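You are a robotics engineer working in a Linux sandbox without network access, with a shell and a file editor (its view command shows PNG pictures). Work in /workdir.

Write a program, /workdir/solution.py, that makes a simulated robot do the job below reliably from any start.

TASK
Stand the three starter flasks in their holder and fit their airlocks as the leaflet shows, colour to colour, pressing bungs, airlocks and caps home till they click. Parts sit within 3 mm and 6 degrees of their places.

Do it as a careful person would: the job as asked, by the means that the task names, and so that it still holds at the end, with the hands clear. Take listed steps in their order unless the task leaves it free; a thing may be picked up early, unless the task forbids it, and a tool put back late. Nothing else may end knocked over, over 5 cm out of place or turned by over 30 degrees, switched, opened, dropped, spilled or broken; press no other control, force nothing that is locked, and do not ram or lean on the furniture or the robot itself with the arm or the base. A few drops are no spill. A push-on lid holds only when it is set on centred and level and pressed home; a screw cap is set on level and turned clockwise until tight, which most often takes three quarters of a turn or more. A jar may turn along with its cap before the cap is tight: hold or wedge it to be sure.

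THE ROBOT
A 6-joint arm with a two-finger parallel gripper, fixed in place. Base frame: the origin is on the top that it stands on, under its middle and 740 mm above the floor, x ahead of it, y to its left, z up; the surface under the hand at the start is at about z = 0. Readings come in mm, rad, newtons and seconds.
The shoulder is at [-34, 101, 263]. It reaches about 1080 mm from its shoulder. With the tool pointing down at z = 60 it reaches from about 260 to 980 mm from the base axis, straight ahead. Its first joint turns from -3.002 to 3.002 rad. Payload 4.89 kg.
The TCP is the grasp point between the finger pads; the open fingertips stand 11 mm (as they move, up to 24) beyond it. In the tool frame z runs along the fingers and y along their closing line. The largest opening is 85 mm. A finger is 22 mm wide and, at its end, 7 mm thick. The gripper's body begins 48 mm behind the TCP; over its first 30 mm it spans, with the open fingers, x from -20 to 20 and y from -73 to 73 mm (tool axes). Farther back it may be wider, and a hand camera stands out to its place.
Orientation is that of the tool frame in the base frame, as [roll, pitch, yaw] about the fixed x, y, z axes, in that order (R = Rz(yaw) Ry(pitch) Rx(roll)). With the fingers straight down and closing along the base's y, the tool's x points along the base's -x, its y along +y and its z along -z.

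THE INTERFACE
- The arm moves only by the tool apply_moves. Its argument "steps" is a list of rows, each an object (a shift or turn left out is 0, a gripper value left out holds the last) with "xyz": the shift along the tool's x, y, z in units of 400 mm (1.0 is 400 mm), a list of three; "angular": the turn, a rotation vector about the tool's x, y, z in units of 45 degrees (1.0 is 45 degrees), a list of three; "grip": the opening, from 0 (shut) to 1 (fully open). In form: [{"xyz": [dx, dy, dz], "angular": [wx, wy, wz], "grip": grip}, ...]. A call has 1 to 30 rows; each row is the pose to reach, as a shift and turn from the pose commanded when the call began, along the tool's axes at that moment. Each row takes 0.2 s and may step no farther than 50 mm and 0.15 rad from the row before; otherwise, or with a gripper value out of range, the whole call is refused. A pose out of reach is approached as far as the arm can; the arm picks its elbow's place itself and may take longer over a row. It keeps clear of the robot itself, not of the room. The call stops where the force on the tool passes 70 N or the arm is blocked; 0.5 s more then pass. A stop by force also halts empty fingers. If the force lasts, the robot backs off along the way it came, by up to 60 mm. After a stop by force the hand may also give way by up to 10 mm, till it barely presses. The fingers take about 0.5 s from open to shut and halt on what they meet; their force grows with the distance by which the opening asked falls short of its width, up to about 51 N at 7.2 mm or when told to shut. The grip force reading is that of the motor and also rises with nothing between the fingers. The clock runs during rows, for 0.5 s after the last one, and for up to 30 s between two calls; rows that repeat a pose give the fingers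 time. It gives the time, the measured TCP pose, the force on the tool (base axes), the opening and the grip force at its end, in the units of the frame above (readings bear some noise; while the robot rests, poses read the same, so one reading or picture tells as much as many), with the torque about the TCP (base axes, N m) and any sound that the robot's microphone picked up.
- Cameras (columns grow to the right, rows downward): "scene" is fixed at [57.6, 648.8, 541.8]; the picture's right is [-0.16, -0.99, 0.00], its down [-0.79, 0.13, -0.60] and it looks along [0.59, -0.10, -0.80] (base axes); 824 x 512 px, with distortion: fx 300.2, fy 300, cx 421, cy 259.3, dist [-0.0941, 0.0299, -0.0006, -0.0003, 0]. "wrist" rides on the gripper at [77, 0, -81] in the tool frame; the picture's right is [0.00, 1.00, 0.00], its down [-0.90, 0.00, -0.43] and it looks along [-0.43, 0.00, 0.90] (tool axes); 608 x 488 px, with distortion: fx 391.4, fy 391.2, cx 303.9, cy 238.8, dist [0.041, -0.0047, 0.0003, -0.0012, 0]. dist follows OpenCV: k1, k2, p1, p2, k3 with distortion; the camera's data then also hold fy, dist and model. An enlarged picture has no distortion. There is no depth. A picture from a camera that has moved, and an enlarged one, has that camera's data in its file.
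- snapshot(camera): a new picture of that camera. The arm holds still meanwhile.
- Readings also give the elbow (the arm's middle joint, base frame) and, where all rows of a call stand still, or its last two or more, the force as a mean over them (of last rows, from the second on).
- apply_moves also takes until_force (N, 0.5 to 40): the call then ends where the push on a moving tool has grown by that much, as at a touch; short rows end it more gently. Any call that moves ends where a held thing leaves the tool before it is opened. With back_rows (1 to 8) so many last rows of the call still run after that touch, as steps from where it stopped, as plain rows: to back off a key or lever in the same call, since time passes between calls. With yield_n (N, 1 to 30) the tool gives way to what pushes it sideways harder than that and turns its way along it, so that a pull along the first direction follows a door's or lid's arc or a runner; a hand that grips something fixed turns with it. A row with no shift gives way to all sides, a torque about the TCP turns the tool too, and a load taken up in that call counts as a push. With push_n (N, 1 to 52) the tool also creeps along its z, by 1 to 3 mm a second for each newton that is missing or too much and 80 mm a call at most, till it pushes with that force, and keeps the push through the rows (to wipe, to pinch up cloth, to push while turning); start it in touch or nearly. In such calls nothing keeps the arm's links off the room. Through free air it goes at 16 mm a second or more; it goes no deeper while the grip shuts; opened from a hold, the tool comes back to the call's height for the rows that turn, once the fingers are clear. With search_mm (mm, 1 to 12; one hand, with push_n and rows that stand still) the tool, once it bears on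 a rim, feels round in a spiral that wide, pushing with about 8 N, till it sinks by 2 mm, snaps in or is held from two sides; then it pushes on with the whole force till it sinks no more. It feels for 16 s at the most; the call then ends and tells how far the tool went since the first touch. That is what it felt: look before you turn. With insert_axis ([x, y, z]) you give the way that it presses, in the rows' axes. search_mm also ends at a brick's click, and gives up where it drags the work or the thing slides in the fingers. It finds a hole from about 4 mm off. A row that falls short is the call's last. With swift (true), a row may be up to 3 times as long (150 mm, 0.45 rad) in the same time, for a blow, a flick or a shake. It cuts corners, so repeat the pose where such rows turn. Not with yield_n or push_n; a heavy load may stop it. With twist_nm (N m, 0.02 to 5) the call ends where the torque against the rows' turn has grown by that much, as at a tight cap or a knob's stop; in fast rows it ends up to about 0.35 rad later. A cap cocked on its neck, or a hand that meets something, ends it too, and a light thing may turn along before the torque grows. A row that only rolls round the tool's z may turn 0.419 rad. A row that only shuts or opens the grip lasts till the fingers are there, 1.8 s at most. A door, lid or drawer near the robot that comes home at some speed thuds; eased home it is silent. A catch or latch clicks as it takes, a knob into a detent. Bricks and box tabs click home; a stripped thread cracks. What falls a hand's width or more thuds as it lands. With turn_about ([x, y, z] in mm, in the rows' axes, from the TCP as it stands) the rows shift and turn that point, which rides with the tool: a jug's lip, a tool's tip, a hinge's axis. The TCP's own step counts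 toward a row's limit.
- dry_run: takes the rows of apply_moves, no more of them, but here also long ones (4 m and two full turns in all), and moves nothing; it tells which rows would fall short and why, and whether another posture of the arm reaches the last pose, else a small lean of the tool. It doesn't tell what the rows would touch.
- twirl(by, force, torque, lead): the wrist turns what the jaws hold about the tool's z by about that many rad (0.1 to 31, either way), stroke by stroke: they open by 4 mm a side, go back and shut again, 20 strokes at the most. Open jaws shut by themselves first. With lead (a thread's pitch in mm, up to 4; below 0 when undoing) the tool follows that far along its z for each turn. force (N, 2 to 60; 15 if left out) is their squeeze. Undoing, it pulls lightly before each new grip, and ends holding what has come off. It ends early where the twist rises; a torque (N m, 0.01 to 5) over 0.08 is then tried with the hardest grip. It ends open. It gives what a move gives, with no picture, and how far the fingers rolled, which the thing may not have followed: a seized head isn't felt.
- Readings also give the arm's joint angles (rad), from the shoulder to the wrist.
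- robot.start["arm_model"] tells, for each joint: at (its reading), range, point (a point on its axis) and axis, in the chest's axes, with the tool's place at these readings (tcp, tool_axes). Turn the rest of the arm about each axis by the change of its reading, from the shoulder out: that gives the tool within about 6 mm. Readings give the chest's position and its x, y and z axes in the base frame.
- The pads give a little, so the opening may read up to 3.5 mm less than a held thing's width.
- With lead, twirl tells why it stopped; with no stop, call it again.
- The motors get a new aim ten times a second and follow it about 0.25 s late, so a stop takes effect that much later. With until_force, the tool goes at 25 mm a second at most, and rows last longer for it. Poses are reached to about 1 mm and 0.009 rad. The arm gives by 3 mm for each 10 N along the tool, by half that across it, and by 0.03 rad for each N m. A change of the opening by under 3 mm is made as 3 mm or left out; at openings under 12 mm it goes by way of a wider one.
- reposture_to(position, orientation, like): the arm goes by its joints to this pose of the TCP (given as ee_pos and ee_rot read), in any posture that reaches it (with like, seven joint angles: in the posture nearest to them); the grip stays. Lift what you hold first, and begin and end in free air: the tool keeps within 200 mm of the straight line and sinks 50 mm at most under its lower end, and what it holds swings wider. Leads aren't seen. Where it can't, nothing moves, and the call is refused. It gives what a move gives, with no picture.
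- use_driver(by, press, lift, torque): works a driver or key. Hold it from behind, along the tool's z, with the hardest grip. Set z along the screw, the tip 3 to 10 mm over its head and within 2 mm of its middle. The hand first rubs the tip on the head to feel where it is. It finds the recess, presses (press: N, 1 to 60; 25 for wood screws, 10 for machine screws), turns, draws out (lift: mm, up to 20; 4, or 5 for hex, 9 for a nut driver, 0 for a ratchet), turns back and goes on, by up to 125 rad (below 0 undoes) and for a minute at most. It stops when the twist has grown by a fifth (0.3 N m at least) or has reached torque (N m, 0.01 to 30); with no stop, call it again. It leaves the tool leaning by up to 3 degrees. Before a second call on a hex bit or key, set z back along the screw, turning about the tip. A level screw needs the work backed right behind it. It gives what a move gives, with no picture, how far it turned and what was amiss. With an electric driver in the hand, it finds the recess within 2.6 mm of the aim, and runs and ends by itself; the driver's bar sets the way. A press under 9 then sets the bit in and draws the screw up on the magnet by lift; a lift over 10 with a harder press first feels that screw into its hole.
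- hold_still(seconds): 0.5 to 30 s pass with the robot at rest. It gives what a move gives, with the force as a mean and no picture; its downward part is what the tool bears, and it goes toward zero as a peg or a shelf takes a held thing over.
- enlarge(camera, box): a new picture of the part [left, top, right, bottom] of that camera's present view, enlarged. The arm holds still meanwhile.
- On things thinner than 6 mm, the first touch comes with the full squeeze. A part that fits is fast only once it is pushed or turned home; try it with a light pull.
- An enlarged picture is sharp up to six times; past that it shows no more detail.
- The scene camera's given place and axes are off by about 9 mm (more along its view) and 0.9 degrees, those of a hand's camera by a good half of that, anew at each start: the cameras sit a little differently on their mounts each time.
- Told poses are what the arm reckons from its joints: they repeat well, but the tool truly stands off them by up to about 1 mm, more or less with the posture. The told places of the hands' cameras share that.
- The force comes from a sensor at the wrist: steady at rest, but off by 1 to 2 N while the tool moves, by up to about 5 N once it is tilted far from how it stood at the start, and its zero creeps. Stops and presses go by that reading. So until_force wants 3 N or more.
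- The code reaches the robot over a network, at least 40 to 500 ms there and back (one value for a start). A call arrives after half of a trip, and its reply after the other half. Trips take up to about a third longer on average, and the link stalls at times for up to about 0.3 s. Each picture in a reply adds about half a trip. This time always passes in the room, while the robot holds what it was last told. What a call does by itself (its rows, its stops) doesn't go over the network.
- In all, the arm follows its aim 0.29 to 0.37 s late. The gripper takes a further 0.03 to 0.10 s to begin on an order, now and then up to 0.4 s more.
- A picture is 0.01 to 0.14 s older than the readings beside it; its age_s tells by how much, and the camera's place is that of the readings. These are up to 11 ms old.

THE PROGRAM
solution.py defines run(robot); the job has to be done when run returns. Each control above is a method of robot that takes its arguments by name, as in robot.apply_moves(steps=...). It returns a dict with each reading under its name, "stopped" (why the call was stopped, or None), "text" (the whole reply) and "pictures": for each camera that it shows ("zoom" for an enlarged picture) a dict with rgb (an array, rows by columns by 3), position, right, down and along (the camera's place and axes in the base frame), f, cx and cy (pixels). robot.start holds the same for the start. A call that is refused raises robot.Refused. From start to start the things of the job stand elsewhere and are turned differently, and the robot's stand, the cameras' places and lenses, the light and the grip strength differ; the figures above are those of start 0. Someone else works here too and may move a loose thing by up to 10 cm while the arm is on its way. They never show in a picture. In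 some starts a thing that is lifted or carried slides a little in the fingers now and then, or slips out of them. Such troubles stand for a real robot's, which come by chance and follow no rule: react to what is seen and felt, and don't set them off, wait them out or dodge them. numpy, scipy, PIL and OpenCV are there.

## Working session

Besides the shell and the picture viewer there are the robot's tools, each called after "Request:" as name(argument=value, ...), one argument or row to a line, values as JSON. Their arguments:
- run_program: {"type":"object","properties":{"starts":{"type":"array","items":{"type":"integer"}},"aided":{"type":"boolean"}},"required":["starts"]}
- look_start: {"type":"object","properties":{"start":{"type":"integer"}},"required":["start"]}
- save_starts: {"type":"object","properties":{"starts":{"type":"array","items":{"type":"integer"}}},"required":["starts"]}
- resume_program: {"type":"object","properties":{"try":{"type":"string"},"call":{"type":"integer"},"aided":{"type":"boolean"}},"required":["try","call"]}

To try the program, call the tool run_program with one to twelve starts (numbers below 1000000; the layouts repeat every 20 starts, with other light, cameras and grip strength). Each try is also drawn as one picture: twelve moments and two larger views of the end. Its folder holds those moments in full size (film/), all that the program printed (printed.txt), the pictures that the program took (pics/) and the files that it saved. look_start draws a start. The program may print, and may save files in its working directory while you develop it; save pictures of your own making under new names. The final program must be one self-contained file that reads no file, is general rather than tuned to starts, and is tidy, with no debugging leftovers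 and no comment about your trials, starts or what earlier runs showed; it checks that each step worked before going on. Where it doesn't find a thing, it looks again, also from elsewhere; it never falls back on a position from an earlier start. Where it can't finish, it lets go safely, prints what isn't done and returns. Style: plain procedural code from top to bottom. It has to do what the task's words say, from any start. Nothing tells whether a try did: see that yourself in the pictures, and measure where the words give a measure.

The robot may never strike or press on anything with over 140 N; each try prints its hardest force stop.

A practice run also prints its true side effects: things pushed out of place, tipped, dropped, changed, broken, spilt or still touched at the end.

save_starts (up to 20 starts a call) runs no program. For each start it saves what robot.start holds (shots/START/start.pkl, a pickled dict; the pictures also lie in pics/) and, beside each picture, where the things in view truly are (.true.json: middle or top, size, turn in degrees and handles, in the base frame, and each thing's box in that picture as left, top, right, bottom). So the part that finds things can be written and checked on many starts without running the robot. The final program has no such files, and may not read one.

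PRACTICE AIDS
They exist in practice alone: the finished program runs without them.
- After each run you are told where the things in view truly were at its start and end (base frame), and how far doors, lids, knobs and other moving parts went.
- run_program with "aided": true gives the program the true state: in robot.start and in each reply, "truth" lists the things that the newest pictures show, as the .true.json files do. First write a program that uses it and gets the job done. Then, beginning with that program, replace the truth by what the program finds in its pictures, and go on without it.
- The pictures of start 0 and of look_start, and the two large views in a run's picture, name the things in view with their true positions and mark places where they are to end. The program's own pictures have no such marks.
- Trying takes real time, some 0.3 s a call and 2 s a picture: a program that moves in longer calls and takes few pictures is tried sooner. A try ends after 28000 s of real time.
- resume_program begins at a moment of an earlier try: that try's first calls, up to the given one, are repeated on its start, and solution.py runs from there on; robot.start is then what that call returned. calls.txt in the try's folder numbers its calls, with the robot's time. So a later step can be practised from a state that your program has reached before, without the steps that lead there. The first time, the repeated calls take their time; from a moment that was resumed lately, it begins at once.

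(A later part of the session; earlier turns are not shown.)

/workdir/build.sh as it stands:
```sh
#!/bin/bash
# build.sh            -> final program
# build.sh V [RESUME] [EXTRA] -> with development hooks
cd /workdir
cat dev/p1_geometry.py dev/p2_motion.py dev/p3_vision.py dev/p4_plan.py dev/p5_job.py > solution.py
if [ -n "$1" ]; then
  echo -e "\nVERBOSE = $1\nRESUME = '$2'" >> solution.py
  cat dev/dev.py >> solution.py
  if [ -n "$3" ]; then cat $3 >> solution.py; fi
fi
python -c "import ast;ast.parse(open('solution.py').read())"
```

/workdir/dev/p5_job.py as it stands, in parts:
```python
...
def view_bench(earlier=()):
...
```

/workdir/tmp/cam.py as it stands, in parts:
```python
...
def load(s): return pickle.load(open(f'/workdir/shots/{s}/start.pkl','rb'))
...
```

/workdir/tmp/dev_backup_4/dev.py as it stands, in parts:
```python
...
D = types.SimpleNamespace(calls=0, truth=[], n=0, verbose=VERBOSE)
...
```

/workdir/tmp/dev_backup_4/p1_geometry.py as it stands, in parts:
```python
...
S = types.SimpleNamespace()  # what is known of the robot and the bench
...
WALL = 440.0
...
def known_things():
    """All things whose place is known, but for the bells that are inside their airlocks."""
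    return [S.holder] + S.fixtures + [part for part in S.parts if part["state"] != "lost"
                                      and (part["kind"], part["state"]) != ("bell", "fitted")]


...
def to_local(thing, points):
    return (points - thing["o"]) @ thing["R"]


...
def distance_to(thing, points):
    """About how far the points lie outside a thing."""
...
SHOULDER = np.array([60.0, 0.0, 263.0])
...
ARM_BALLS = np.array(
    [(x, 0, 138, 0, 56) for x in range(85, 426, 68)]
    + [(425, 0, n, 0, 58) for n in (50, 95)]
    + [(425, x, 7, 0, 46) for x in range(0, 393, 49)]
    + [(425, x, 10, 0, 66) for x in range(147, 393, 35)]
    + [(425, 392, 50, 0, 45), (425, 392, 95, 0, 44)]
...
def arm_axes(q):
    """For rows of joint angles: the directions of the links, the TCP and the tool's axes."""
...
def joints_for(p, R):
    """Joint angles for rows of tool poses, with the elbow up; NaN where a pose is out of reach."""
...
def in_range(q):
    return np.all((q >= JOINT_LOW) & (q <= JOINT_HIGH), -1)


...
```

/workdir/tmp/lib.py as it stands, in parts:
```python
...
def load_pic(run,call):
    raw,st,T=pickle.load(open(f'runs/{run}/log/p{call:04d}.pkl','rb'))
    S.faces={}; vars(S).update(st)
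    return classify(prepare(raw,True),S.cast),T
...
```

```bash
cd /workdir; for s in 100 101 105 107 108 111 114 116 118 119; do echo "-- $s"; grep -E "^(DROPPED|FOUND|trouble|no plan)" runs/063_start$s/full.txt | cut -c1-190; done; grep -B12 -A6 LEANT runs/063_start107/full.txt | cut -c1-200
```

```text
-- 100
DROPPED cap red 33 130
FOUND 37 [red cap est [482.8 146.1   6. ] tilt 0.0 err [-0.2 -0.9  0. ] true tilt 180 z [0.0, 12.0]] axis [-0. -0.  1.]
DROPPED cap yellow 50 130
FOUND 54 [yellow cap est [443.7 549.2   6. ] tilt 0.0 err [ 0.7 -0.8 -0. ] true tilt 0 z [0.0, 12.0]] axis [-0.  0.  1.]
DROPPED cap blue 66 120
FOUND 70 [blue cap est [383.1 581.7   6. ] tilt 0.0 err [ 0.1 -0.3 -0. ] true tilt 180 z [0.0, 12.0]] axis [-0. -0.  1.]
DROPPED bell red 80 135
FOUND 84 [bell est [404.  385.2  11. ] tilt 90.0 err [ 1.  -0.8 -0. ] true tilt 90 z [-4.0, 25.0]] axis [ 0.5 -0.9  0. ]
DROPPED bell yellow 94 70
FOUND 98 [bell est [502.1  95.4  11. ] tilt 90.0 err [ 2.1 -0.6 -0. ] true tilt 90 z [-4.0, 25.0]] axis [ 1.  -0.2  0. ]
DROPPED bell blue 108 70
FOUND 112 [bell est [501. 112.  11.] tilt 90.0 err [ 1. -0. -0.] true tilt 90 z [-4.0, 25.0]] axis [0.6 0.8 0. ]
trouble red bung the fingers did not take it
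DROPPED bung yellow 129 90
FOUND 133 [yellow bung est [340.9 149.1  16.5] tilt 71.1 err [-0.1  0.1 -0.5] true tilt 72 z [-8.0, 43.0]] axis [-0.1  0.9  0.3]
-- 101
DROPPED cap red 32 130
FOUND 36 [red cap est [474.2  36.5   6. ] tilt 0.0 err [ 0.2  0.5 -0. ] true tilt 0 z [0.0, 12.0]] axis [0. 0. 1.]
trouble yellow cap the arm was stopped on its way (out of reach)
DROPPED cap blue 48 130
FOUND 52 [blue cap est [688.   53.5   6. ] tilt 0.0 err [-0.   0.5 -0. ] true tilt 0 z [0.0, 12.0]] axis [0. 0. 1.]
DROPPED bell red 62 120
FOUND 66 [bell est [552.   19.1  11. ] tilt 90.0 err [-1.   1.1 -0. ] true tilt 90 z [-3.0, 24.0]] axis [-0.9  0.4 -0. ]
DROPPED bell yellow 76 70
FOUND 80 [bell est [ 613.7 -148.9   11. ] tilt 90.0 err [-0.3  0.1  1. ] true tilt 90 z [0.0, 21.0]] axis [-1.   0.3  0. ]
DROPPED bell blue 90 70
FOUND 94 [bell est [ 499.1 -263.3   11. ] tilt 90.0 err [ 0.1 -0.3 -0. ] true tilt 90 z [-3.0, 24.0]] axis [-0.7 -0.7  0. ]
DROPPED bung red 104 120
FOUND 110 [red bung est [ 257.3 -245.4   16.5] tilt 71.1 err [ 0.3 -0.4 -0.5] true tilt 72 z [-10.0, 45.0]] axis [0.5 0.8 0.3]
DROPPED bung yellow 120 90
FOUND 124 [yellow bung est [ 465.9 -116.9   16.5] tilt 71.1 err [ 0.9  0.1 -0.5] true tilt 72 z [-8.0, 43.0]] axis [-0.9 -0.2  0.3]
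-- 105
DROPPED cap red 33 120
FOUND 37 [red cap est [390.5 540.2   6. ] tilt 0.0 err [ 0.5 -0.8 -0. ] true tilt 0 z [0.0, 12.0]] axis [-0.  0.  1.]
DROPPED cap yellow 49 130
FOUND 53 [yellow cap est [458.5 226.8   6. ] tilt 0.0 err [ 0.5 -0.2 -0. ] true tilt 0 z [0.0, 12.0]] axis [0. 0. 1.]
DROPPED cap blue 65 130
FOUND 69 [blue cap est [454.1 277.1   6. ] tilt 0.0 err [ 0.1  0.1 -0. ] true tilt 0 z [0.0, 12.0]] axis [0. 0. 1.]
DROPPED bell red 79 120
FOUND 83 [bell est [-62.3 610.1  11. ] tilt 90.0 err [ 0.7 -0.9 -0. ] true tilt 90 z [-4.0, 25.0]] axis [ 1. -0.  0.]
DROPPED bell yellow 93 70
FOUND 97 [bell est [245.8 613.9  11. ] tilt 90.0 err [ 0.8 -0.1 -0. ] true tilt 90 z [-3.0, 24.0]] axis [-1.  -0.3 -0. ]
DROPPED bell blue 107 70
FOUND 111 [bell est [325.2 171.5  11. ] tilt 90.0 err [ 0.2  0.5 -0. ] true tilt 90 z [-3.0, 24.0]] axis [-0.6 -0.8 -0. ]
DROPPED bung red 122 135
FOUND 126 [red bung est [348.6 141.   16.5] tilt 71.1 err [ 0.6 -1.  -0.5] true tilt 72 z [-7.0, 42.0]] axis [ 0.1 -0.9  0.3]
DROPPED bung yellow 136 90
trouble yellow bung it was not found
-- 107
DROPPED cap red 31 130
FOUND 35 [red cap est [425.9 520.7   6. ] tilt 0.0 err [-0.1  0.7 -0. ] true tilt 0 z [0.0, 12.0]] axis [-0.  0.  1.]
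DROPPED cap yellow 47 130
FOUND 51 [yellow cap est [403.7 319.6   6. ] tilt 0.0 err [-0.3  1.6 -0. ] true tilt 0 z [0.0, 12.0]] axis [-0. -0.  1.]
DROPPED cap blue 62 130
FOUND 66 [blue cap est [421.6 225.5   6. ] tilt 0.0 err [-0.4  1.5 -0. ] true tilt 0 z [0.0, 12.0]] axis [0. 0. 1.]
DROPPED bell red 76 135
FOUND 80 [bell est [268.9 622.   11. ] tilt 90.0 err [-1.1  1.  -0. ] true tilt 90 z [-4.0, 25.0]] axis [-1.  -0.1  0. ]
DROPPED bell yellow 91 70
FOUND 95 [bell est [347.6 304.4  21. ] tilt 0.0 err [-1.4  2.4  0. ] true tilt 180 z [0.0, 42.0]] axis [-0.  0.  1.]
DROPPED bell blue 105 70
FOUND 109 [bell est [266.6 590.2  11. ] tilt 90.0 err [-1.4  1.2  0. ] true tilt 90 z [-4.0, 25.0]] axis [-1.   0.3  0. ]
DROPPED bung red 119 135
FOUND 123 [red bung est [312.2 538.4  16. ] tilt 0.0 err [-0.8  1.4 -0. ] true tilt 0 z [0.0, 32.0]] axis [ 0. -0.  1.]
DROPPED bung yellow 133 90
trouble yellow bung it was not found
-- 108
DROPPED cap red 33 130
FOUND 37 [red cap est [524.9 299.1   6. ] tilt 0.0 err [ 0.9  0.1 -0. ] true tilt 0 z [0.0, 12.0]] axis [0. 0. 1.]
DROPPED cap yellow 48 130
FOUND 52 [yellow cap est [572.2 208.    6. ] tilt 0.0 err [ 1.2  1.  -0. ] true tilt 0 z [0.0, 12.0]] axis [-0.  0.  1.]
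DROPPED cap blue 63 130
FOUND 67 [blue cap est [573.4 397.4   6. ] tilt 0.0 err [ 1.4  0.4 -0. ] true tilt 0 z [0.0, 12.0]] axis [ 0. -0.  1.]
DROPPED bell red 78 135
FOUND 82 [bell est [379.7 442.   11. ] tilt 90.0 err [0.7 1.  1. ] true tilt 90 z [-4.0, 25.0]] axis [-0.9  0.4  0. ]
DROPPED bell yellow 92 70
FOUND 110 [bell est [ 12.9 104.4  11. ] tilt 90.0 err [-366.1 -336.6    1. ] true tilt 90 z [-4.0, 25.0]] axis [1. 0. 0.]
DROPPED bell blue 120 70
trouble bell it was not found
DROPPED bung red 148 135
FOUND 152 [red bung est [580.7 116.2  16.5] tilt 71.1 err [ 0.7  0.2 -0.5] true tilt 72 z [-11.0, 44.0]] axis [ 0.9 -0.   0.3]
DROPPED bung yellow 162 90
FOUND 166 [yellow bung est [498.5 262.5  16.5] tilt 71.1 err [ 0.5  0.5 -0.5] true tilt 72 z [-10.0, 44.0]] axis [-0.9  0.1  0.3]
-- 111
DROPPED cap red 43 130
FOUND 47 [red cap est [587.5 450.2   6. ] tilt 0.0 err [-0.5  0.2 -0. ] true tilt 0 z [0.0, 12.0]] axis [ 0. -0.  1.]
trouble yellow cap the arm was stopped on its way (stopped in row 7: the held thing left the tool; the commanded pose is now the measured one)
DROPPED cap blue 66 130
FOUND 70 [blue cap est [543.6 404.3   6. ] tilt 0.0 err [-0.4  0.3 -0. ] true tilt 0 z [0.0, 12.0]] axis [ 0. -0.  1.]
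DROPPED bell red 92 135
FOUND 96 [bell est [322.8 210.3  11. ] tilt 90.0 err [-0.2  0.3 -0. ] true tilt 90 z [-3.0, 24.0]] axis [0.8 0.6 0. ]
DROPPED bell yellow 106 70
FOUND 124 [bell est [  9.5 101.4  11. ] tilt 90.0 err [-313.5 -108.6    0. ] true tilt 90 z [-3.0, 24.0]] axis [-1.   0.1  0. ]
DROPPED bell blue 134 70
FOUND 138 [bell est [466.9 444.6  11. ] tilt 90.0 err [-1.1 -1.4 -0. ] true tilt 90 z [-4.0, 25.0]] axis [-0.3 -1.  -0. ]
DROPPED bung red 148 135
FOUND 152 [red bung est [381.6  91.3  16.5] tilt 71.1 err [-0.4 -0.7 -0.5] true tilt 72 z [-11.0, 46.0]] axis [ 0.9 -0.1  0.3]
DROPPED bung yellow 162 90
FOUND 180 [yellow bung est [205.4 829.5  16. ] tilt nan err [180.4 -96.5 740. ] true tilt 180 z [-740.0, -708.0]] axis [ 0.  0. -1.]
-- 114
trouble red cap the arm was stopped on its way (out of reach)
trouble yellow cap the arm was stopped on its way (out of reach)
trouble blue cap the arm was stopped on its way (out of reach)
trouble bell the arm was stopped on its way (out of reach)
trouble bell the arm was stopped on its way (out of reach)
trouble bell the arm was stopped on its way (out of reach)
trouble red bung the arm was stopped on its way (out of reach)
trouble yellow bung the arm was stopped on its way (out of reach)
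-- 116
DROPPED cap red 32 130
FOUND 36 [red cap est [464.7 505.1   6. ] tilt 0.0 err [ 0.7 -0.9  0. ] true tilt 0 z [0.0, 12.0]] axis [0. 0. 1.]
DROPPED cap yellow 47 130
FOUND 51 [yellow cap est [486.4 443.5   6. ] tilt 0.0 err [ 0.4  0.5 -0. ] true tilt 0 z [0.0, 12.0]] axis [ 0. -0.  1.]
DROPPED cap blue 62 120
FOUND 66 [blue cap est [398.7 383.4   6. ] tilt 0.0 err [-0.3  0.4 -0. ] true tilt 180 z [0.0, 12.0]] axis [0. 0. 1.]
DROPPED bell red 76 135
FOUND 80 [bell est [301.5 647.   11. ] tilt 90.0 err [ 0.5 -0.  -0. ] true tilt 90 z [0.0, 21.0]] axis [ 0.2 -1.   0. ]
DROPPED bell yellow 90 70
FOUND 94 [bell est [422.7 448.7  11. ] tilt 90.0 err [ 1.7 -2.3 -0. ] true tilt 90 z [-3.0, 24.0]] axis [ 0.9 -0.3 -0. ]
DROPPED bell blue 104 70
FOUND 108 [bell est [348.9 588.4  11. ] tilt 90.0 err [ 0.9 -1.6 -0. ] true tilt 90 z [-4.0, 25.0]] axis [-0.5  0.9 -0. ]
DROPPED bung red 118 135
FOUND 122 [red bung est [460.3 154.2  16. ] tilt nan err [  19.3   10.2 -108. ] true tilt 137 z [96.0, 152.0]] axis [-0. -0. -1.]
DROPPED bung yellow 132 90
FOUND 136 [yellow bung est [400.9 381.4  16. ] tilt 0.0 err [ 270.9 -396.6    0. ] true tilt 0 z [0.0, 32.0]] axis [0. 0. 1.]
-- 118
DROPPED cap red 32 130
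FOUND 36 [red cap est [436.9 426.4   6. ] tilt 0.0 err [ 0.9  1.4 -0. ] true tilt 0 z [0.0, 12.0]] axis [-0.  0.  1.]
DROPPED cap yellow 47 120
FOUND 51 [yellow cap est [384.6 299.5   6. ] tilt 0.0 err [ 0.6  0.5 -0. ] true tilt 0 z [0.0, 12.0]] axis [-0.  0.  1.]
DROPPED cap blue 62 130
FOUND 66 [blue cap est [443.2 234.2   6. ] tilt 0.0 err [ 0.2  1.2 -0. ] true tilt 0 z [0.0, 12.0]] axis [0. 0. 1.]
DROPPED bell red 76 120
FOUND 80 [bell est [-57.3 522.7  11. ] tilt 90.0 err [-1.3 -0.3 -0. ] true tilt 90 z [-3.0, 24.0]] axis [-0.8 -0.6  0. ]
DROPPED bell yellow 90 70
FOUND 94 [bell est [387.9 439.3  11. ] tilt 90.0 err [-0.1  1.3 -0. ] true tilt 90 z [-4.0, 25.0]] axis [ 1.  -0.2 -0. ]
DROPPED bell blue 104 70
FOUND 108 [bell est [464.7 439.3  11. ] tilt 90.0 err [-0.3  0.3 -7. ] true tilt 116 z [-3.0, 39.0]] axis [ 0.9  0.4 -0. ]
DROPPED bung red 119 135
FOUND 123 [red bung est [238.8 377.3  16.5] tilt 71.1 err [-0.2  0.3 -0.5] true tilt 72 z [-14.0, 49.0]] axis [ 0.8 -0.4  0.3]
DROPPED bung yellow 133 90
FOUND 137 [yellow bung est [400.8 589.8  16.5] tilt 71.1 err [ 0.8  0.8 -0.5] true tilt 72 z [-11.0, 46.0]] axis [-0.8 -0.4  0.3]
-- 119
DROPPED cap red 31 130
FOUND 35 [red cap est [482.4 517.8   6. ] tilt 0.0 err [ 1.4 -0.2  0. ] true tilt 0 z [0.0, 12.0]] axis [-0. -0.  1.]
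DROPPED cap yellow 46 130
FOUND 50 [yellow cap est [497.  210.4   6. ] tilt 0.0 err [ 1.  -0.6 -0. ] true tilt 0 z [0.0, 12.0]] axis [0. 0. 1.]
DROPPED cap blue 61 130
FOUND 65 [blue cap est [456.8 536.5   6. ] tilt 0.0 err [ 0.8 -0.5 -0. ] true tilt 0 z [0.0, 12.0]] axis [0. 0. 1.]
DROPPED bell red 76 135
FOUND 80 [bell est [263.2 254.3  11. ] tilt 90.0 err [ 1.2 -0.7 -0. ] true tilt 90 z [0.0, 21.0]] axis [-0.9 -0.5  0. ]
DROPPED bell yellow 90 70
FOUND 94 [bell est [355.1 585.8  11. ] tilt 90.0 err [ 1.1 -0.2 -0. ] true tilt 90 z [0.0, 21.0]] axis [0.9 0.3 0. ]
DROPPED bell blue 104 70
FOUND 108 [bell est [379.1 164.9  11. ] tilt 90.0 err [ 1.1 -1.1 -0. ] true tilt 90 z [-4.0, 25.0]] axis [ 0.1 -1.   0. ]
DROPPED bung red 118 120
FOUND 122 [red bung est [ 85.9 500.   16.5] tilt 71.1 err [ 0.9 -1.  -0.5] true tilt 72 z [-9.0, 43.0]] axis [0.9 0.2 0.3]
DROPPED bung yellow 132 90
FOUND 136 [yellow bung est [114.1 754.6  16.5] tilt 71.1 err [ 1.1 -0.4 -0.5] true tilt 72 z [-10.0, 45.0]] axis [-0.5 -0.8  0.3]
    13 t20.5 n8  p [ 12.  743.  357.4] off [-0.5  0.4 -0.4] F [ 1.3 -0.2  0. ] T [-0.01, 0.15, 0.06] w 85.1  
    15 t23.5 n8  p [254.3 774.1 374.9] off [-0.   0.3  0. ] F [-0.2 -0.4 -0.8] T [0.06, 0.01, -0.02] w 85.1  
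    17 t26.0 n6  p [209.9 618.2 219.1] off [-0.1 -0.1  0.4] F [0.8 0.8 1.2] T [-0.11, 0.04, 0.02] w 85.1  
    19 t29.2 n9  p [269.1 517.8 202.4] off [ 0.5 -0.2  0. ] F [1.7 0.4 0.8] T [-0.11, 0.09, 0.08] w 85.1  
survey [141.7 541.    0. ] [-1.9  3.7  1.4] [-0.1  0.4 -0.2] ['leaflet', 'stand'] lost []
  plan: none for red cap
  plan: none for red cap
  plan red cap: lean 36 lowest 1.5 cost 9+42 open 59 away [ 20.6 -35.6  56.6]
  plan red cap: lean 36 lowest 1.5 cost 9+42 open 59 away [ 20.6 -35.6  56.6]
    21 t51.6 n26  p [ 20.5 653.   82.2] off [-0.  -0.8 -0.4] F [0.9 0.2 0. ] T [-0.05, 0.15, 0.08] w 59.2  
  look 22: moved 0 [red cap est [ -3.5 697.3   6. ] tilt 0.0 err [-0.5  1.3  0. ] true tilt 0 z [0.0, 12.0]]
    23 t53.4 n2  p [ 10.4 672.6  54.4] off [-0.1 -0.3  0.2] F [ 1.1 -0.4 -0.1] T [0.0, 0.16, 0.07] w 59.2  
  LEANT 24 ['the forearm leant on something, up to 5 N']
    24 t55.7 n2 {'until_force': 8} p [  0.9 690.3  25.4] off [ 0.2 -0.3 -0.4] F [ 1.2 -0.4 -0.1] T [-0.01, 0.16, 0.07] w 59.2  
    25 t57.6 n1  p [  0.8 690.1  25.4] off [ 0.1 -0.5 -0.4] F [ 1.1 -0.4  0. ] T [0.01, 0.17, 0.06] w 40.0  
    26 t59.1 n3  p [  0.7 689.6  71.3] off [-0.  -1.  -0.5] F [ 1.  -0.1 -1. ] T [0.04, 0.18, 0.06] w 40.0 h [ -3.6 697.   45.9]  
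    27 t65.5 n27  p [383.8 548.  126.3] off [ 0.4 -0.3  0.2] F [ 4.6 -1.8  1.6] T [-0.22, -0.26, 0.04] w 40.0 h [362.2 560.2 136.2]  
  load 28: shift [ 0.4  0.1 -0.1] turn [-0.1  0.1  0. ] [red cap est [367.2 557.1 131.2] tilt 130.1 err [ 1.2  0.1 -0.8] true tilt 130 z [107.0, 158.0]]
    29 t67.5 n3  p [381.4 549.5  81.4] off [-0.4  0.2  0.3] F [ 4.9 -1.8  2.3] T [-0.25, -0.37, 0.06] w 40.0 h [359.9 561.7  91.7]  
```

```bash
cd /workdir; tail -n +10 runs/063_start114/full.txt | cut -c1-220 | head -30; tail -12 runs/063_start114/calls.txt | cut -c1-400; grep -B12 -A8 "trouble yellow cap" runs/063_start101/full.txt | cut -c1-200
```

```text
    15 t21.0 n9  p [323.3 642.1 356.3] off [0. 0. 0.] F [-1.  -0.7  1.2] T [0.1, -0.2, -0.08] w 85.3  
    16 t21.9 n9  p [313.7 648.2 352.7] off [0. 0. 0.] F [-0.7 -0.9  1.4] T [0.14, -0.16, -0.06] w 85.3  
    17 t23.7 n5  p [197.9 551.5 237.4] off [-0.3  0.6  0.9] F [ 0.4 -0.6  2. ] T [0.13, -0.04, -0.03] w 85.3  
    19 t24.8 n6  p [189.4 549.4 237. ] off [0. 0. 0.] F [ 0.2 -0.4  1.5] T [0.1, -0.04, -0.02] w 85.3  
survey [143.  539.2   0. ] [ 3.9 -3.9 -3.5] [ 0.2  0.4 -0.2] ['leaflet', 'stand'] lost []
  plan: none for red cap
  plan: none for red cap
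  plan red cap: lean 36 lowest 1.5 cost 9+41 open 59 away [-32.6 -25.   56.6]
  plan red cap: lean 36 lowest 1.5 cost 9+41 open 59 away [-32.6 -25.   56.6]
    20 t38.6 n12  p [189.6 558.  232.3] off [0. 0. 0.] F [ 0.3 -0.6  1.4] T [0.13, -0.02, 0.01] w 59.2  
trouble red cap the arm was stopped on its way (out of reach)
  RECOVER red cap 20 [189.6 558.  232.3] 59.2
  plan: none for yellow cap
  plan: none for yellow cap
  plan yellow cap: lean 36 lowest 1.5 cost 9+54 open 59 away [ 20.6 -35.6  56.6]
  plan yellow cap: lean 36 lowest 1.5 cost 9+54 open 59 away [ 20.6 -35.6  56.6]
    21 t42.0 n19  p [183.9 574.  229.1] off [0. 0. 0.] F [ 0.2 -1.2  1.1] T [0.21, 0.0, -0.05] w 59.2  
trouble yellow cap the arm was stopped on its way (out of reach)
  RECOVER yellow cap 21 [183.9 574.  229.1] 59.2
  plan: none for blue cap
  plan: none for blue cap
  plan blue cap: lean 36 lowest 1.5 cost 9+13 open 59 away [  5.4 -40.8  56.6]
  plan blue cap: lean 36 lowest 1.5 cost 9+13 open 59 away [  5.4 -40.8  56.6]
    22 t45.6 n17  p [191.7 584.6 227.2] off [0. 0. 0.] F [ 0.1 -0.7  1.2] T [0.12, -0.04, -0.02] w 59.2  
trouble blue cap the arm was stopped on its way (out of reach)
  RECOVER blue cap 22 [191.7 584.6 227.2] 59.2
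  plan: none for bell
  plan bell: lean 50 lowest 33 cost 43+31 open 39.5 away [-23.5  18.   63.4]
  plan bell: lean 50 lowest 33 cost 43+31 open 39.5 away [-23.5  18.   63.4]
    23 t50.2 n15  p [ 94.6 618.6 197.9] off [0. 0. 0.] F [ 0.6  0.6 -1.5] T [-0.24, 0.11, -0.05] w 39.1  
16 21.9 s apply_moves
17 23.7 s apply_moves
18 23.8 s snapshot
19 24.8 s apply_moves
20 38.6 s apply_moves
21 42.0 s apply_moves
22 45.6 s apply_moves
23 50.2 s apply_moves
24 52.4 s apply_moves
25 54.6 s apply_moves
26 57.0 s apply_moves
27 60.0 s apply_moves
DROPPED cap red 32 130
  SEARCH red cap 32
    33 t91.3 n10  p [543.2  24.  278.6] off [0.5 0.1 0. ] F [-0.2  1.6 -1.3] T [-0.24, 0.08, 0.09] w 59.3  
    35 t94.0 n5  p [ 482.7 -111.9  226.6] off [ 0.5 -0.1  0.3] F [0.2 0.  0.2] T [-0.01, 0.06, 0.02] w 59.3  
FOUND 36 [red cap est [474.2  36.5   6. ] tilt 0.0 err [ 0.2  0.5 -0. ] true tilt 0 z [0.0, 12.0]] axis [0. 0. 1.]
ENDVIEW cap red 36
ENDVIEW cap red 36
  plan: none for yellow cap
  plan: none for yellow cap
  plan yellow cap: lean -65 lowest 1.5 cost 37+169 open 59 away [-8.3 62.9 29.6]
  plan yellow cap: lean -65 lowest 1.5 cost 37+169 open 59 away [-8.3 62.9 29.6]
    37 t103.6 n18  p [641.4 -56.4 186.1] off [0. 0. 0.] F [-3.4  3.9 -1.4] T [-0.44, -0.26, 0.36] w 59.3  
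trouble yellow cap the arm was stopped on its way (out of reach)
  RECOVER yellow cap 37 [641.4 -56.4 186.1] 59.3
  plan: none for blue cap
  plan: none for blue cap
  plan blue cap: lean -65 lowest 1.5 cost 37+173 open 59 away [29.8 22.9 59. ]
  plan blue cap: lean -65 lowest 1.5 cost 37+173 open 59 away [29.8 22.9 59. ]
    38 t109.7 n11  p [ 447.8 -316.3   78.5] off [-0.2 -0.  -1.4] F [-1.8  2.5 -1.2] T [-0.23, 0.03, 0.34] w 59.3  
  look 39: moved 0 [blue cap est [ 408.5 -346.     6. ] tilt 0.0 err [ 1.5  1.  -0. ] true tilt 0 z [0.0, 12.0]]
    40 t111.8 n2  p [ 433.2 -327.3   50.7] off [-0.1  0.1 -1.4] F [-1.3  3.  -1.4] T [-0.28, 0.09, 0.36] w 59.3  
```

```bash
cd /workdir; head -12 runs/063_start114/full.txt | cut -c1-220; ls runs/063_start114/log runs/063_start114/film; cat > tmp/t62.py <<'E'
exec(open('/workdir/tmp/lib.py').read())
import glob
for f in sorted(glob.glob('runs/063_start114/log/p*.pkl')):
    raw,st,T=pickle.load(open(f,'rb')); print(f[-8:-4],st['p'],joints_for(st['p'],st['R']))
E
python tmp/t62.py; grep -l "out of reach" runs/0[56]*/full.txt; grep -c "off \[0. 0. 0.\] F.*w [0-9.]*  *$" runs/06[12]*/full.txt
```

```text
    1 t0.9 n1  p [-195.   335.1  430.9] off [-0.1 -0.1  0. ] F [0.1 0.1 0. ] T [-0.01, 0.01, 0.0] w 85.3  
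    3 t4.0 n12  p [-163.4  373.8  423.4] off [0. 0. 0.] F [-0.1 -0.2  0.1] T [0.05, -0.02, 0.0] w 85.3  
    4 t5.0 n10  p [-160.   378.4  422.4] off [0. 0. 0.] F [-0.3 -0.2  0.1] T [0.03, -0.05, 0.0] w 85.3  
    5 t10.0 n6  p [-103.8  363.   372.3] off [ 0.  -0.2 -0.3] F [0.  0.2 0.3] T [-0.06, 0.04, 0.02] w 85.3  
    7 t12.1 n6  p [ 36.7 552.5 380.2] off [ 0.1  0.7 -0.3] F [-0.4 -0.6  1.2] T [0.09, -0.11, -0.02] w 85.3  
    9 t14.3 n6  p [297.4 546.  380.1] off [ 0.1  0.4 -0.4] F [-0.6 -0.7  0.7] T [0.11, -0.11, -0.02] w 85.3  
    11 t16.9 n8  p [315.9 346.8 375.9] off [-0.4  0.1 -0.3] F [0.6 0.  1.2] T [0.01, 0.07, -0.01] w 85.3  
    13 t19.2 n9  p [333.7 629.6 360.4] off [0. 0. 0.] F [-0.5 -0.3  1.4] T [0.04, -0.15, -0.02] w 85.3  
    14 t20.1 n6  p [332.2 636.8 355.5] off [0. 0. 0.] F [-0.6 -0.6  1.6] T [0.08, -0.17, -0.04] w 85.3  
    15 t21.0 n9  p [323.3 642.1 356.3] off [0. 0. 0.] F [-1.  -0.7  1.2] T [0.1, -0.2, -0.08] w 85.3  
    16 t21.9 n9  p [313.7 648.2 352.7] off [0. 0. 0.] F [-0.7 -0.9  1.4] T [0.14, -0.16, -0.06] w 85.3  
    17 t23.7 n5  p [197.9 551.5 237.4] off [-0.3  0.6  0.9] F [ 0.4 -0.6  2. ] T [0.13, -0.04, -0.03] w 85.3  
runs/063_start114/film:
00_0s.png
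01_1s.png
02_10s.png
03_10s.png
04_17s.png
05_22s.png
06_39s.png
07_46s.png
08_52s.png
09_52s.png
10_60s.png
11_60s.png

runs/063_start114/log:
p0006.pkl
p0008.pkl
p0010.pkl
p0012.pkl
p0018.pkl
0006 [-103.94  363.2   372.17] [ 1.59 -0.12  1.83  1.42  1.47  1.07]
0008 [ 36.97 552.18 380.55] [1.24 0.1  1.64 1.68 1.29 1.22]
0010 [297.51 545.96 380.23] [0.81 0.19 1.54 1.7  1.29 1.33]
0012 [316.11 347.12 375.76] [0.63 0.05 1.65 1.31 1.58 0.11]
0018 [197.95 551.27 237.38] [0.97 0.35 1.68 1.77 1.3  0.94]
runs/063_start101/full.txt
runs/063_start114/full.txt
runs/061_start60/full.txt:2
runs/061_start62/full.txt:0
runs/061_start63/full.txt:1
runs/061_start64/full.txt:0
runs/061_start66/full.txt:2
runs/061_start67/full.txt:0
runs/061_start69/full.txt:0
runs/061_start71/full.txt:0
runs/061_start72/full.txt:0
runs/061_start74/full.txt:0
runs/061_start76/full.txt:0
runs/061_start77/full.txt:0
runs/062_start80/full.txt:1
runs/062_start81/full.txt:2
runs/062_start83/full.txt:0
runs/062_start84/full.txt:1
runs/062_start86/full.txt:0
runs/062_start89/full.txt:0
runs/062_start90/full.txt:1
runs/062_start92/full.txt:0
runs/062_start93/full.txt:1
runs/062_start95/full.txt:1
runs/062_start97/full.txt:0
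runs/062_start99/full.txt:2
```

View /workdir/runs/063_start114/film.png

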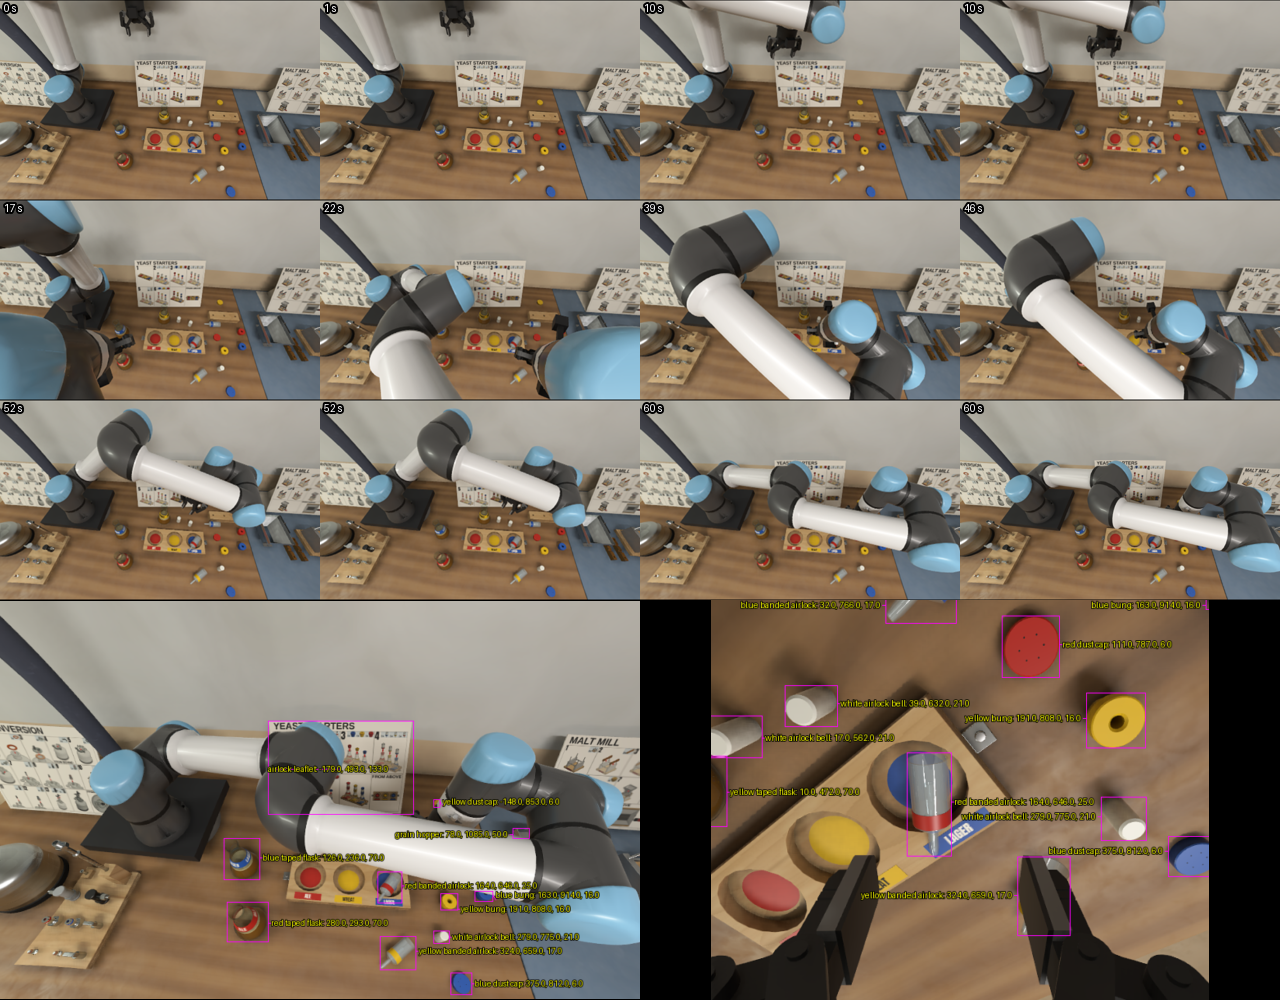

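```bash
cd /workdir; cat > tmp/x_text.py <<'E'

def experiment():
    D.verbose = 0
    print('scene', S.robot.snapshot(camera='scene')['pictures']['scene']['position'])
    old = send
    def sent(poses, **k):
        ok = old(poses, **k)
        if not ok: print(S.reply['text'][:900]); print([p.round() for p, R in poses])
        return ok
    globals()['send'] = sent
    S.opening = 85
    p = view_bench()
    print(len(p))
E
./build.sh 0 /workdir/runs/063_start114/log/p0012.pkl tmp/x_text.py; python - <<'E'
import pickle,numpy as np,glob,json
np.set_printoptions(precision=0,suppress=True,linewidth=200)
for s in range(100):
    st=pickle.load(open(f'/workdir/shots/{s}/start.pkl','rb'))
    if s%20 in (14,1,0,12,13): print(s%20,s,np.array(st['pictures']['scene']['position']),np.round(st['pictures']['scene']['along'],2).tolist(),np.array(st['ee_pos']))
E
```

```text
0 0 [ 58. 649. 542.] [0.59, -0.1, -0.8] [376. 480. 341.]
1 1 [  59. -497.  544.] [0.72, 0.21, -0.67] [435.  76. 266.]
12 12 [  56. -500.  701.] [0.51, -0.04, -0.86] [ 422. -118.  304.]
13 13 [ 400. -640.  545.] [0.02, 0.82, -0.58] [351. 163. 353.]
14 14 [395. 648. 541.] [-0.41, -0.2, -0.89] [146. 420. 269.]
0 20 [ 56. 500. 540.] [0.43, 0.0, -0.9] [369. 523. 246.]
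1 21 [ 406. -495.  542.] [0.5, 0.36, -0.79] [528. 116. 247.]
12 32 [  55. -497.  540.] [0.36, 0.25, -0.9] [ 341. -318.  276.]
13 33 [  52. -485.  698.] [0.12, 0.72, -0.68] [351. 163. 353.]
14 34 [216. 501. 695.] [-0.26, 0.05, -0.96] [-135.  494.  311.]
0 40 [ 56. 647. 701.] [0.49, -0.24, -0.84] [602. 292. 336.]
1 41 [ 402. -498.  700.] [0.18, 0.17, -0.97] [ 298. -498.  297.]
12 52 [ 397. -500.  700.] [-0.27, 0.04, -0.96] [ 541. -252.  308.]
13 53 [  60. -646.  705.] [0.81, 0.28, -0.52] [351. 163. 353.]
14 54 [392. 498. 702.] [-0.59, -0.18, -0.79] [-190.  338.  431.]
0 60 [392. 498. 542.] [-0.6, -0.12, -0.79] [ 34. 646. 350.]
1 61 [219. 641. 702.] [-0.08, -0.67, -0.74] [ 423. -330.  328.]
12 72 [ 222. -645.  540.] [0.14, 0.36, -0.92] [ 120. -471.  341.]
13 73 [ 225. -494.  702.] [0.42, 0.48, -0.77] [351. 163. 353.]
14 74 [219. 503. 700.] [-0.05, 0.27, -0.96] [364. 466. 284.]
0 80 [396. 502. 700.] [-0.33, 0.14, -0.93] [ 25. 646. 337.]
1 81 [ 229. -499.  703.] [0.72, 0.08, -0.69] [588.   0. 289.]
12 92 [ 223. -498.  700.] [0.23, 0.14, -0.96] [ 380. -268.  335.]
13 93 [  55. -492.  703.] [0.39, 0.63, -0.68] [351. 163. 353.]
14 94 [393. 500. 702.] [-0.56, -0.01, -0.83] [-196.  403.  351.]
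```

Request:
resume_program(
  try="063_start114",
  call=12,
  aided=true,
)

```text
start 114: the program ran to its end; ended at 30 s after 13 calls; force stops 0; side effects: none; picture: runs/064_start114/film.png
truly, at the start (base frame, mm): red taped flask middle [280.0, 293.0, 70.0], turned -144.0 degrees; white airlock bell middle [39.0, 632.0, 21.0], turned -114.0 degrees; yellow taped flask middle [10.0, 472.0, 70.0], turned 58.0 degrees; white airlock bell middle [17.0, 562.0, 21.0], turned -154.0 degrees; blue taped flask middle [126.0, 236.0, 70.0], turned 70.0 degrees; white airlock bell middle [279.0, 775.0, 21.0], turned -34.0 degrees; red bung middle [75.0, 934.0, 16.0], turned -167.0 degrees; red banded airlock middle [164.0, 646.0, 25.0], turned -125.0 degrees; red dust cap middle [111.0, 787.0, 6.0], turned 4.0 degrees; yellow bung middle [191.0, 808.0, 16.0], turned -64.0 degrees; yellow banded airlock middle [324.0, 659.0, 17.0], turned 38.0 degrees; yellow dust cap middle [-148.0, 853.0, 6.0], turned 8.0 degrees; blue bung middle [163.0, 914.0, 16.0], turned -62.0 degrees; blue banded airlock middle [32.0, 766.0, 17.0], turned -172.0 degrees; blue dust cap middle [375.0, 812.0, 6.0], turned -44.0 degrees; airlock leaflet middle [-179.0, 493.0, 133.0], turned 95.0 degrees
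truly, at the end (base frame, mm): red taped flask middle [280.0, 293.0, 70.0], turned -144.0 degrees; white airlock bell middle [39.0, 632.0, 21.0], turned -114.0 degrees; yellow taped flask middle [10.0, 472.0, 70.0], turned 58.0 degrees; white airlock bell middle [17.0, 562.0, 21.0], turned -154.0 degrees; blue taped flask middle [126.0, 236.0, 70.0], turned 70.0 degrees; white airlock bell middle [279.0, 775.0, 21.0], turned -34.0 degrees; red bung middle [75.0, 934.0, 16.0], turned -167.0 degrees; red banded airlock middle [164.0, 646.0, 25.0], turned -125.0 degrees; red dust cap middle [111.0, 787.0, 6.0], turned 4.0 degrees; yellow bung middle [191.0, 808.0, 16.0], turned -64.0 degrees; yellow banded airlock middle [324.0, 659.0, 17.0], turned 38.0 degrees; yellow dust cap middle [-148.0, 853.0, 6.0], turned 8.0 degrees; blue bung middle [163.0, 914.0, 16.0], turned -62.0 degrees; blue banded airlock middle [32.0, 766.0, 17.0], turned -172.0 degrees; blue dust cap middle [375.0, 812.0, 6.0], turned -44.0 degrees; airlock leaflet middle [-179.0, 493.0, 133.0], turned 95.0 degrees
oint 3 at its end (1 is at the shoulder); short by 36.0 mm and 0.105 rad)
joints allow a turn about the tool's z of: [5.061, -0.873]
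chest position: [-0.1, 0.0, 263.0]
chest axes: [[1.0, 0.0001, 0.0], [-0.0001, 1.0, 0.0], [0.0, 0.0, 1.0]]
[array([331., 579., 373.]), array([330., 616., 369.]), array([327., 652., 366.]), array([320., 689., 364.]), array([311., 725., 362.])]
time: 22.4
ee_pos: [329.0, 619.4, 365.6]
ee_rot: [2.991, -0.345, 2.96]
wrist_force: [-0.6, -1.0, 1.7]
torque: [0.14, -0.2, -0.05]
grip_width: 85.3
grip_force: 0.0
joint angles: [0.827, 1.14, 0.0, 0.054, 4.278, -1.199, -2.117]
elbow: [316.2, 289.0, 440.8]
out of reach, approached as far as the arm can: row 1 (row 1: joint 3 at its end (1 is at the shoulder); short by 23.0 mm and 0.105 rad)
joints allow a turn about the tool's z of: [5.061, -0.873]
chest position: [-0.1, 0.0, 263.0]
chest axes: [[1.0, 0.0, 0.0], [0.0, 1.0, 0.0], [0.0, 0.0, 1.0]]
[array([330., 641., 356.]), array([329., 665., 344.]), array([327., 689., 332.]), array([324., 713., 319.]), array([319., 737., 306.]), array([312., 760., 292.]), array([304., 782., 279.])]
time: 26.3
ee_pos: [53.8, 672.3, 376.5]
ee_rot: [-3.134, -0.366, 2.913]
wrist_force: [-0.1, -0.8, 1.7]
torque: [0.13, -0.12, -0.04]
grip_width: 85.3
grip_force: 0.2
joint angles: [1.246, 1.138, 0.0, 0.023, 4.257, -1.206, -1.676]
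elbow: [175.9, 368.0, 441.1]
out of reach, approached as far as the arm can: row 3 (row 3: joint 3 at its end (1 is at the shoulder); short by 20.0 mm and 0.035 rad)
joints allow a turn about the tool's z of: [4.712, -1.396]
chest position: [-0.1, 0.0, 263.0]
chest axes: [[1.0, 0.0, 0.0], [0.0, 1.0, -0.0001], [0.0, 0.0001, 1.0]]
[array([ 74., 616., 376.]), array([ 62., 654., 377.]), array([ 47., 690., 377.]), array([ 29., 725., 377.]), array([  8., 758., 376.]), array([-16., 789., 375.])]
time: 27.3
ee_pos: [51.2, 675.0, 373.3]
ee_rot: [-3.137, -0.368, 2.904]
wrist_force: [-0.2, -1.0, 2.0]
torque: [0.15, -0.15, -0.04]
grip_width: 85.3
grip_force: 0.1
joint angles: [1.251, 1.141, 0.0, 0.019, 4.267, -1.204, -1.66]
elbow: [175.0, 368.9, 440.2]
out of reach, approached as far as the arm can: row 1 (row 1: joint 3 at its end (1 is at the shoulder); short by 39.0 mm and 0.07 rad)
joints allow a turn about the tool's z of: [4.712, -1.396]
chest position: [-0.1, 0.0, 263.0]
chest axes: [[1.0, 0.0, 0.0], [0.0, 1.0, 0.0], [0.0, 0.0, 1.0]]
[array([ 40., 706., 353.]), array([ 23., 738., 330.]), array([  3., 768., 305.]), array([-19., 795., 279.])]
4
```

```bash
cd /workdir; cat > tmp/t63.py <<'E'
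exec(open('/workdir/tmp/lib.py').read())
import glob
for s in sorted(int(d.split('/')[-1]) for d in glob.glob('shots/*')):
    st=pickle.load(open(f'/workdir/shots/{s}/start.pkl','rb'))
    k=[k for k in st if 'joint' in k]
    q=np.array(st[k[0]])[[0,1,3,4,5,6]]; R=Rotation.from_euler('xyz',st['ee_rot']).as_matrix(); m=joints_for(np.array(st['ee_pos']),R)
    if abs(q-m).max()>0.05 or s in (0,54) or not in_range(m): print(s,k,st['ee_pos'],st['ee_rot'],q,m,in_range(m))
print(st.keys()); print([ (j['at'],j['range']) for j in st['arm_model']['joints']] if 'joints' in st['arm_model'] else st['arm_model'])
E
python tmp/t63.py
```

```text
0 ['joint angles'] [376.4, 480.3, 341.2] [3.14, -0.001, 3.14] [0.75 0.19 1.63 1.82 1.57 0.75] [0.75 0.19 1.63 1.82 1.57 0.75] True
38 ['joint angles'] [-194.8, 334.7, 432.0] [3.141, -0.002, 3.142] [ 1.9   0.25  1.32  4.71 -1.57 -1.25] [ 1.9  -0.22  1.8   1.58  1.57  1.9 ] True
54 ['joint angles'] [-190.2, 338.0, 431.0] [-3.141, 0.0, 3.14] [ 1.89  0.25  1.32  4.72 -1.57 -1.26] [ 1.88 -0.22  1.8   1.58  1.57  1.89] True
85 ['joint angles'] [-185.7, 340.2, 430.9] [-3.141, 0.0, 3.14] [ 1.87  0.25  1.32  4.72 -1.57 -1.27] [ 1.87 -0.22  1.81  1.58  1.57  1.87] True
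dict_keys(['stopped', 'text', 'time', 'ee_pos', 'ee_rot', 'wrist_force', 'torque', 'grip_width', 'grip_force', 'joint angles', 'elbow', 'chest position', 'chest axes', 'pictures', 'arm_model'])
{'at': [1.53537, -0.13928, 0.0, 2.24397, 2.10487, 1.57045, 1.53624], 'range': [[-2.96706, 2.96706], [-1.65806, 1.95477], [0.0, 0.0], [0.03491, 2.86234], [-1.15192, 4.76475], [-2.96706, 2.96706], [-3.05433, 3.05433]], 'point': [[60.0, 0.0, 0.0], [-77.9, 4.9, 0.0], [-77.9, 4.9, 0.0], [50.9, -58.7, 420.9], [62.9, 278.5, 221.4], [-64.1, 283.0, 221.4], [-60.5, 383.0, 121.4]], 'axis': [[0.0, 0.0, 1.0], [-0.9994, 0.0354, 0.0], [0.0, 0.0, 0.0], [-0.9994, 0.0354, 0.0], [0.9994, -0.0354, 0.0], [-0.0354, -0.9994, -0.0001], [-0.0003, 0.0002, -1.0]], 'slides': [False, False, False, False, False, False, False], 'tcp': [-60.6, 383.0, -20.6], 'tool_axes': [[-1.0, 0.0009, 0.0003], [0.0009, 1.0, 0.0002], [-0.0003, 0.0002, -1.0]]}
```

Request:
save_starts(
  starts=[100,101,102,103,104,105,106,107,108,109,110,111,112,113,114,115,116,117,118,119],
)

```text
shots/100: start.pkl, pics/000_scene.true.json, pics/000_wrist.true.json
shots/101: start.pkl, pics/000_scene.true.json, pics/000_wrist.true.json
shots/102: start.pkl, pics/000_scene.true.json, pics/000_wrist.true.json
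shots/103: start.pkl, pics/000_scene.true.json, pics/000_wrist.true.json
shots/104: start.pkl, pics/000_scene.true.json, pics/000_wrist.true.json
shots/105: start.pkl, pics/000_scene.true.json, pics/000_wrist.true.json
shots/106: start.pkl, pics/000_scene.true.json, pics/000_wrist.true.json
shots/107: start.pkl, pics/000_scene.true.json, pics/000_wrist.true.json
shots/108: start.pkl, pics/000_scene.true.json, pics/000_wrist.true.json
shots/109: start.pkl, pics/000_scene.true.json, pics/000_wrist.true.json
shots/110: start.pkl, pics/000_scene.true.json, pics/000_wrist.true.json
shots/111: start.pkl, pics/000_scene.true.json, pics/000_wrist.true.json
shots/112: start.pkl, pics/000_scene.true.json, pics/000_wrist.true.json
shots/113: start.pkl, pics/000_scene.true.json, pics/000_wrist.true.json
shots/114: start.pkl, pics/000_scene.true.json, pics/000_wrist.true.json
shots/115: start.pkl, pics/000_scene.true.json, pics/000_wrist.true.json
shots/116: start.pkl, pics/000_scene.true.json, pics/000_wrist.true.json
shots/117: start.pkl, pics/000_scene.true.json, pics/000_wrist.true.json
shots/118: start.pkl, pics/000_scene.true.json, pics/000_wrist.true.json
shots/119: start.pkl, pics/000_scene.true.json, pics/000_wrist.true.json
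```

```bash
cd /workdir; python tmp/t63.py | head -8; cat tmp/t59.py; cat > tmp/t64.py <<'E'
exec(open('/workdir/tmp/lib.py').read())
pic,T=load_pic('063_start107',22)
p=np.array([0.9,690.3,25.4]); q=joints_for(p,S.R)[None]; print(q)
links,_,R=arm_axes(q); pts=(SHOULDER+ARM_BALLS[:,:4]@links)[0]
for th in known_things():
    d=distance_to(th,pts)-ARM_BALLS[:,4]; i=d.argmin()
    if d[i]<40: print(th['kind'],th['colour'],th['o'],d[i].round(1),ARM_BALLS[i],pts[i])
print(to_local(S.holder,pts)[:,1]+ARM_BALLS[:,4]-WALL)
print([ (t['name'],t['centre']) for t in T if 'flask' in t['name'] or 'leaf' in t['name']])
E
python tmp/t64.py; ls runs/063_start107/film
```

```text
0 ['joint angles'] [376.4, 480.3, 341.2] [3.14, -0.001, 3.14] [0.75 0.19 1.63 1.82 1.57 0.75] [0.75 0.19 1.63 1.82 1.57 0.75] True
38 ['joint angles'] [-194.8, 334.7, 432.0] [3.141, -0.002, 3.142] [ 1.9   0.25  1.32  4.71 -1.57 -1.25] [ 1.9  -0.22  1.8   1.58  1.57  1.9 ] True
54 ['joint angles'] [-190.2, 338.0, 431.0] [-3.141, 0.0, 3.14] [ 1.89  0.25  1.32  4.72 -1.57 -1.26] [ 1.88 -0.22  1.8   1.58  1.57  1.89] True
85 ['joint angles'] [-185.7, 340.2, 430.9] [-3.141, 0.0, 3.14] [ 1.87  0.25  1.32  4.72 -1.57 -1.27] [ 1.87 -0.22  1.81  1.58  1.57  1.87] True
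114 ['joint angles'] [-194.9, 335.2, 430.9] [3.142, 0.0, 3.14] [ 1.9   0.26  1.32  4.72 -1.57 -1.24] [ 1.9  -0.22  1.8   1.58  1.57  1.9 ] True
dict_keys(['stopped', 'text', 'time', 'ee_pos', 'ee_rot', 'wrist_force', 'torque', 'grip_width', 'grip_force', 'joint angles', 'elbow', 'chest position', 'chest axes', 'pictures', 'arm_model'])
{'at': [1.72351, -0.07627, 0.0, 2.25444, 2.17817, 1.57062, 1.72456], 'range': [[-2.96706, 2.96706], [-1.65806, 1.95477], [0.0, 0.0], [0.03491, 2.86234], [-1.15192, 4.76475], [-2.96706, 2.96706], [-3.05433, 3.05433]], 'point': [[60.0, 0.0, 0.0], [-76.4, -21.0, 0.0], [-76.4, -21.0, 0.0], [58.0, -33.1, 423.8], [9.0, 285.1, 200.1], [-116.5, 265.7, 200.1], [-131.7, 364.6, 100.1]], 'axis': [[0.0, 0.0, 1.0], [-0.9884, -0.1522, 0.0], [0.0, 0.0, 0.0], [-0.9884, -0.1522, 0.0], [0.9884, 0.1522, 0.0], [0.1522, -0.9884, -0.0001], [-0.0003, 0.0001, -1.0]], 'slides': [False, False, False, False, False, False, False], 'tcp': [-131.8, 364.6, -41.9], 'tool_axes': [[-1.0, 0.001, 0.0003], [0.001, 1.0, 0.0001], [-0.0003, 0.0001, -1.0]]}
exec(open('/workdir/tmp/lib.py').read())
import glob,re
out=[]
for run in sorted(glob.glob('runs/061_*')+glob.glob('runs/051_*')+glob.glob('runs/043_*')):
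    run=run[5:]
    P={};leant=set();N={}
    for l in open(f'runs/{run}/full.txt'):
        m=re.match(r'    (\d+) t[\d.]+ n(\d+) .*? p \[(.*?)\]',l)
        if m: P[int(m.group(1))]=np.array(m.group(3).split(),float); N[int(m.group(1))]=int(m.group(2))
        m=re.match(r'  LEANT (\d+)',l)
        if m: leant.add(int(m.group(1)))
    for f in sorted(glob.glob(f'runs/{run}/log/p*.pkl')):
        c=int(f[-8:-4]); raw,st,T=pickle.load(open(f,'rb')); vars(S).update(st)
        if not S.parts: continue
        best=None
        for k in (1,2,3):
            if c+k not in P or N[c+k]>4: break
            q=joints_for(P[c+k],S.R)[None]
            if not np.isfinite(q).all(): continue
            up,fore,side,wr=arm_axes(q)[0][0]; W=SHOULDER+425*up+392*fore; perp=np.cross(side,fore)
            for th in known_things():
                if th is S.held or th['kind'] in('holder','stand'): continue
                if th['kind']=='leaflet':
                    pts=to_world(th,np.c_[np.linspace(-210,210,43),np.full(43,297*np.sin(.47)),np.full(43,265)])
                else: pts=to_world(th,skin(th))
                L=(pts-W)@np.array([fore,side,perp]).T
                d=np.linalg.norm(np.c_[np.maximum(L[:,0],0)+np.minimum(L[:,0]+392,0),L[:,1]-10,L[:,2]],axis=1)
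                if best is None or d.min()<best[0]: best=(d.min().round(),run,c+k,th['kind'],th['colour'],L[d.argmin()].round(),'LEANT' if c+k in leant else '')
        if best: out.append(best)
for b in sorted(out,key=lambda b:b[0])[:25]: print(*b)
[[ 1.31  0.86  1.92  3.25  1.14 -0.68]]
flask red [280.38 426.98  -0.  ] 35.2 [425. 392.  10.   0.  66.] [169.04 449.67 175.83]
flask blue [ -6.72 458.65   0.  ] 25.9 [425. 392. 134.  20.  44.] [ 53.76 498.69 184.95]
[-186.38 -199.45 -212.53 -225.6  -238.68 -251.75 -334.86 -291.34 -388.44 -392.94 -397.44 -401.94 -406.44 -410.94 -415.45 -419.95 -424.45 -379.04 -382.26 -385.47 -388.69 -391.9  -395.12 -398.33
 -401.55 -383.86 -341.34 -308.16 -317.22 -326.28]
[('red taped flask', [281.0, 426.0, 70.0]), ('yellow taped flask', [107.0, 292.0, 70.0]), ('blue taped flask', [-5.0, 458.0, 70.0])]
00_0s.png
01_18s.png
02_52s.png
03_66s.png
04_87s.png
05_108s.png
06_136s.png
07_169s.png
08_203s.png
09_232s.png
10_280s.png
11_322s.png
```

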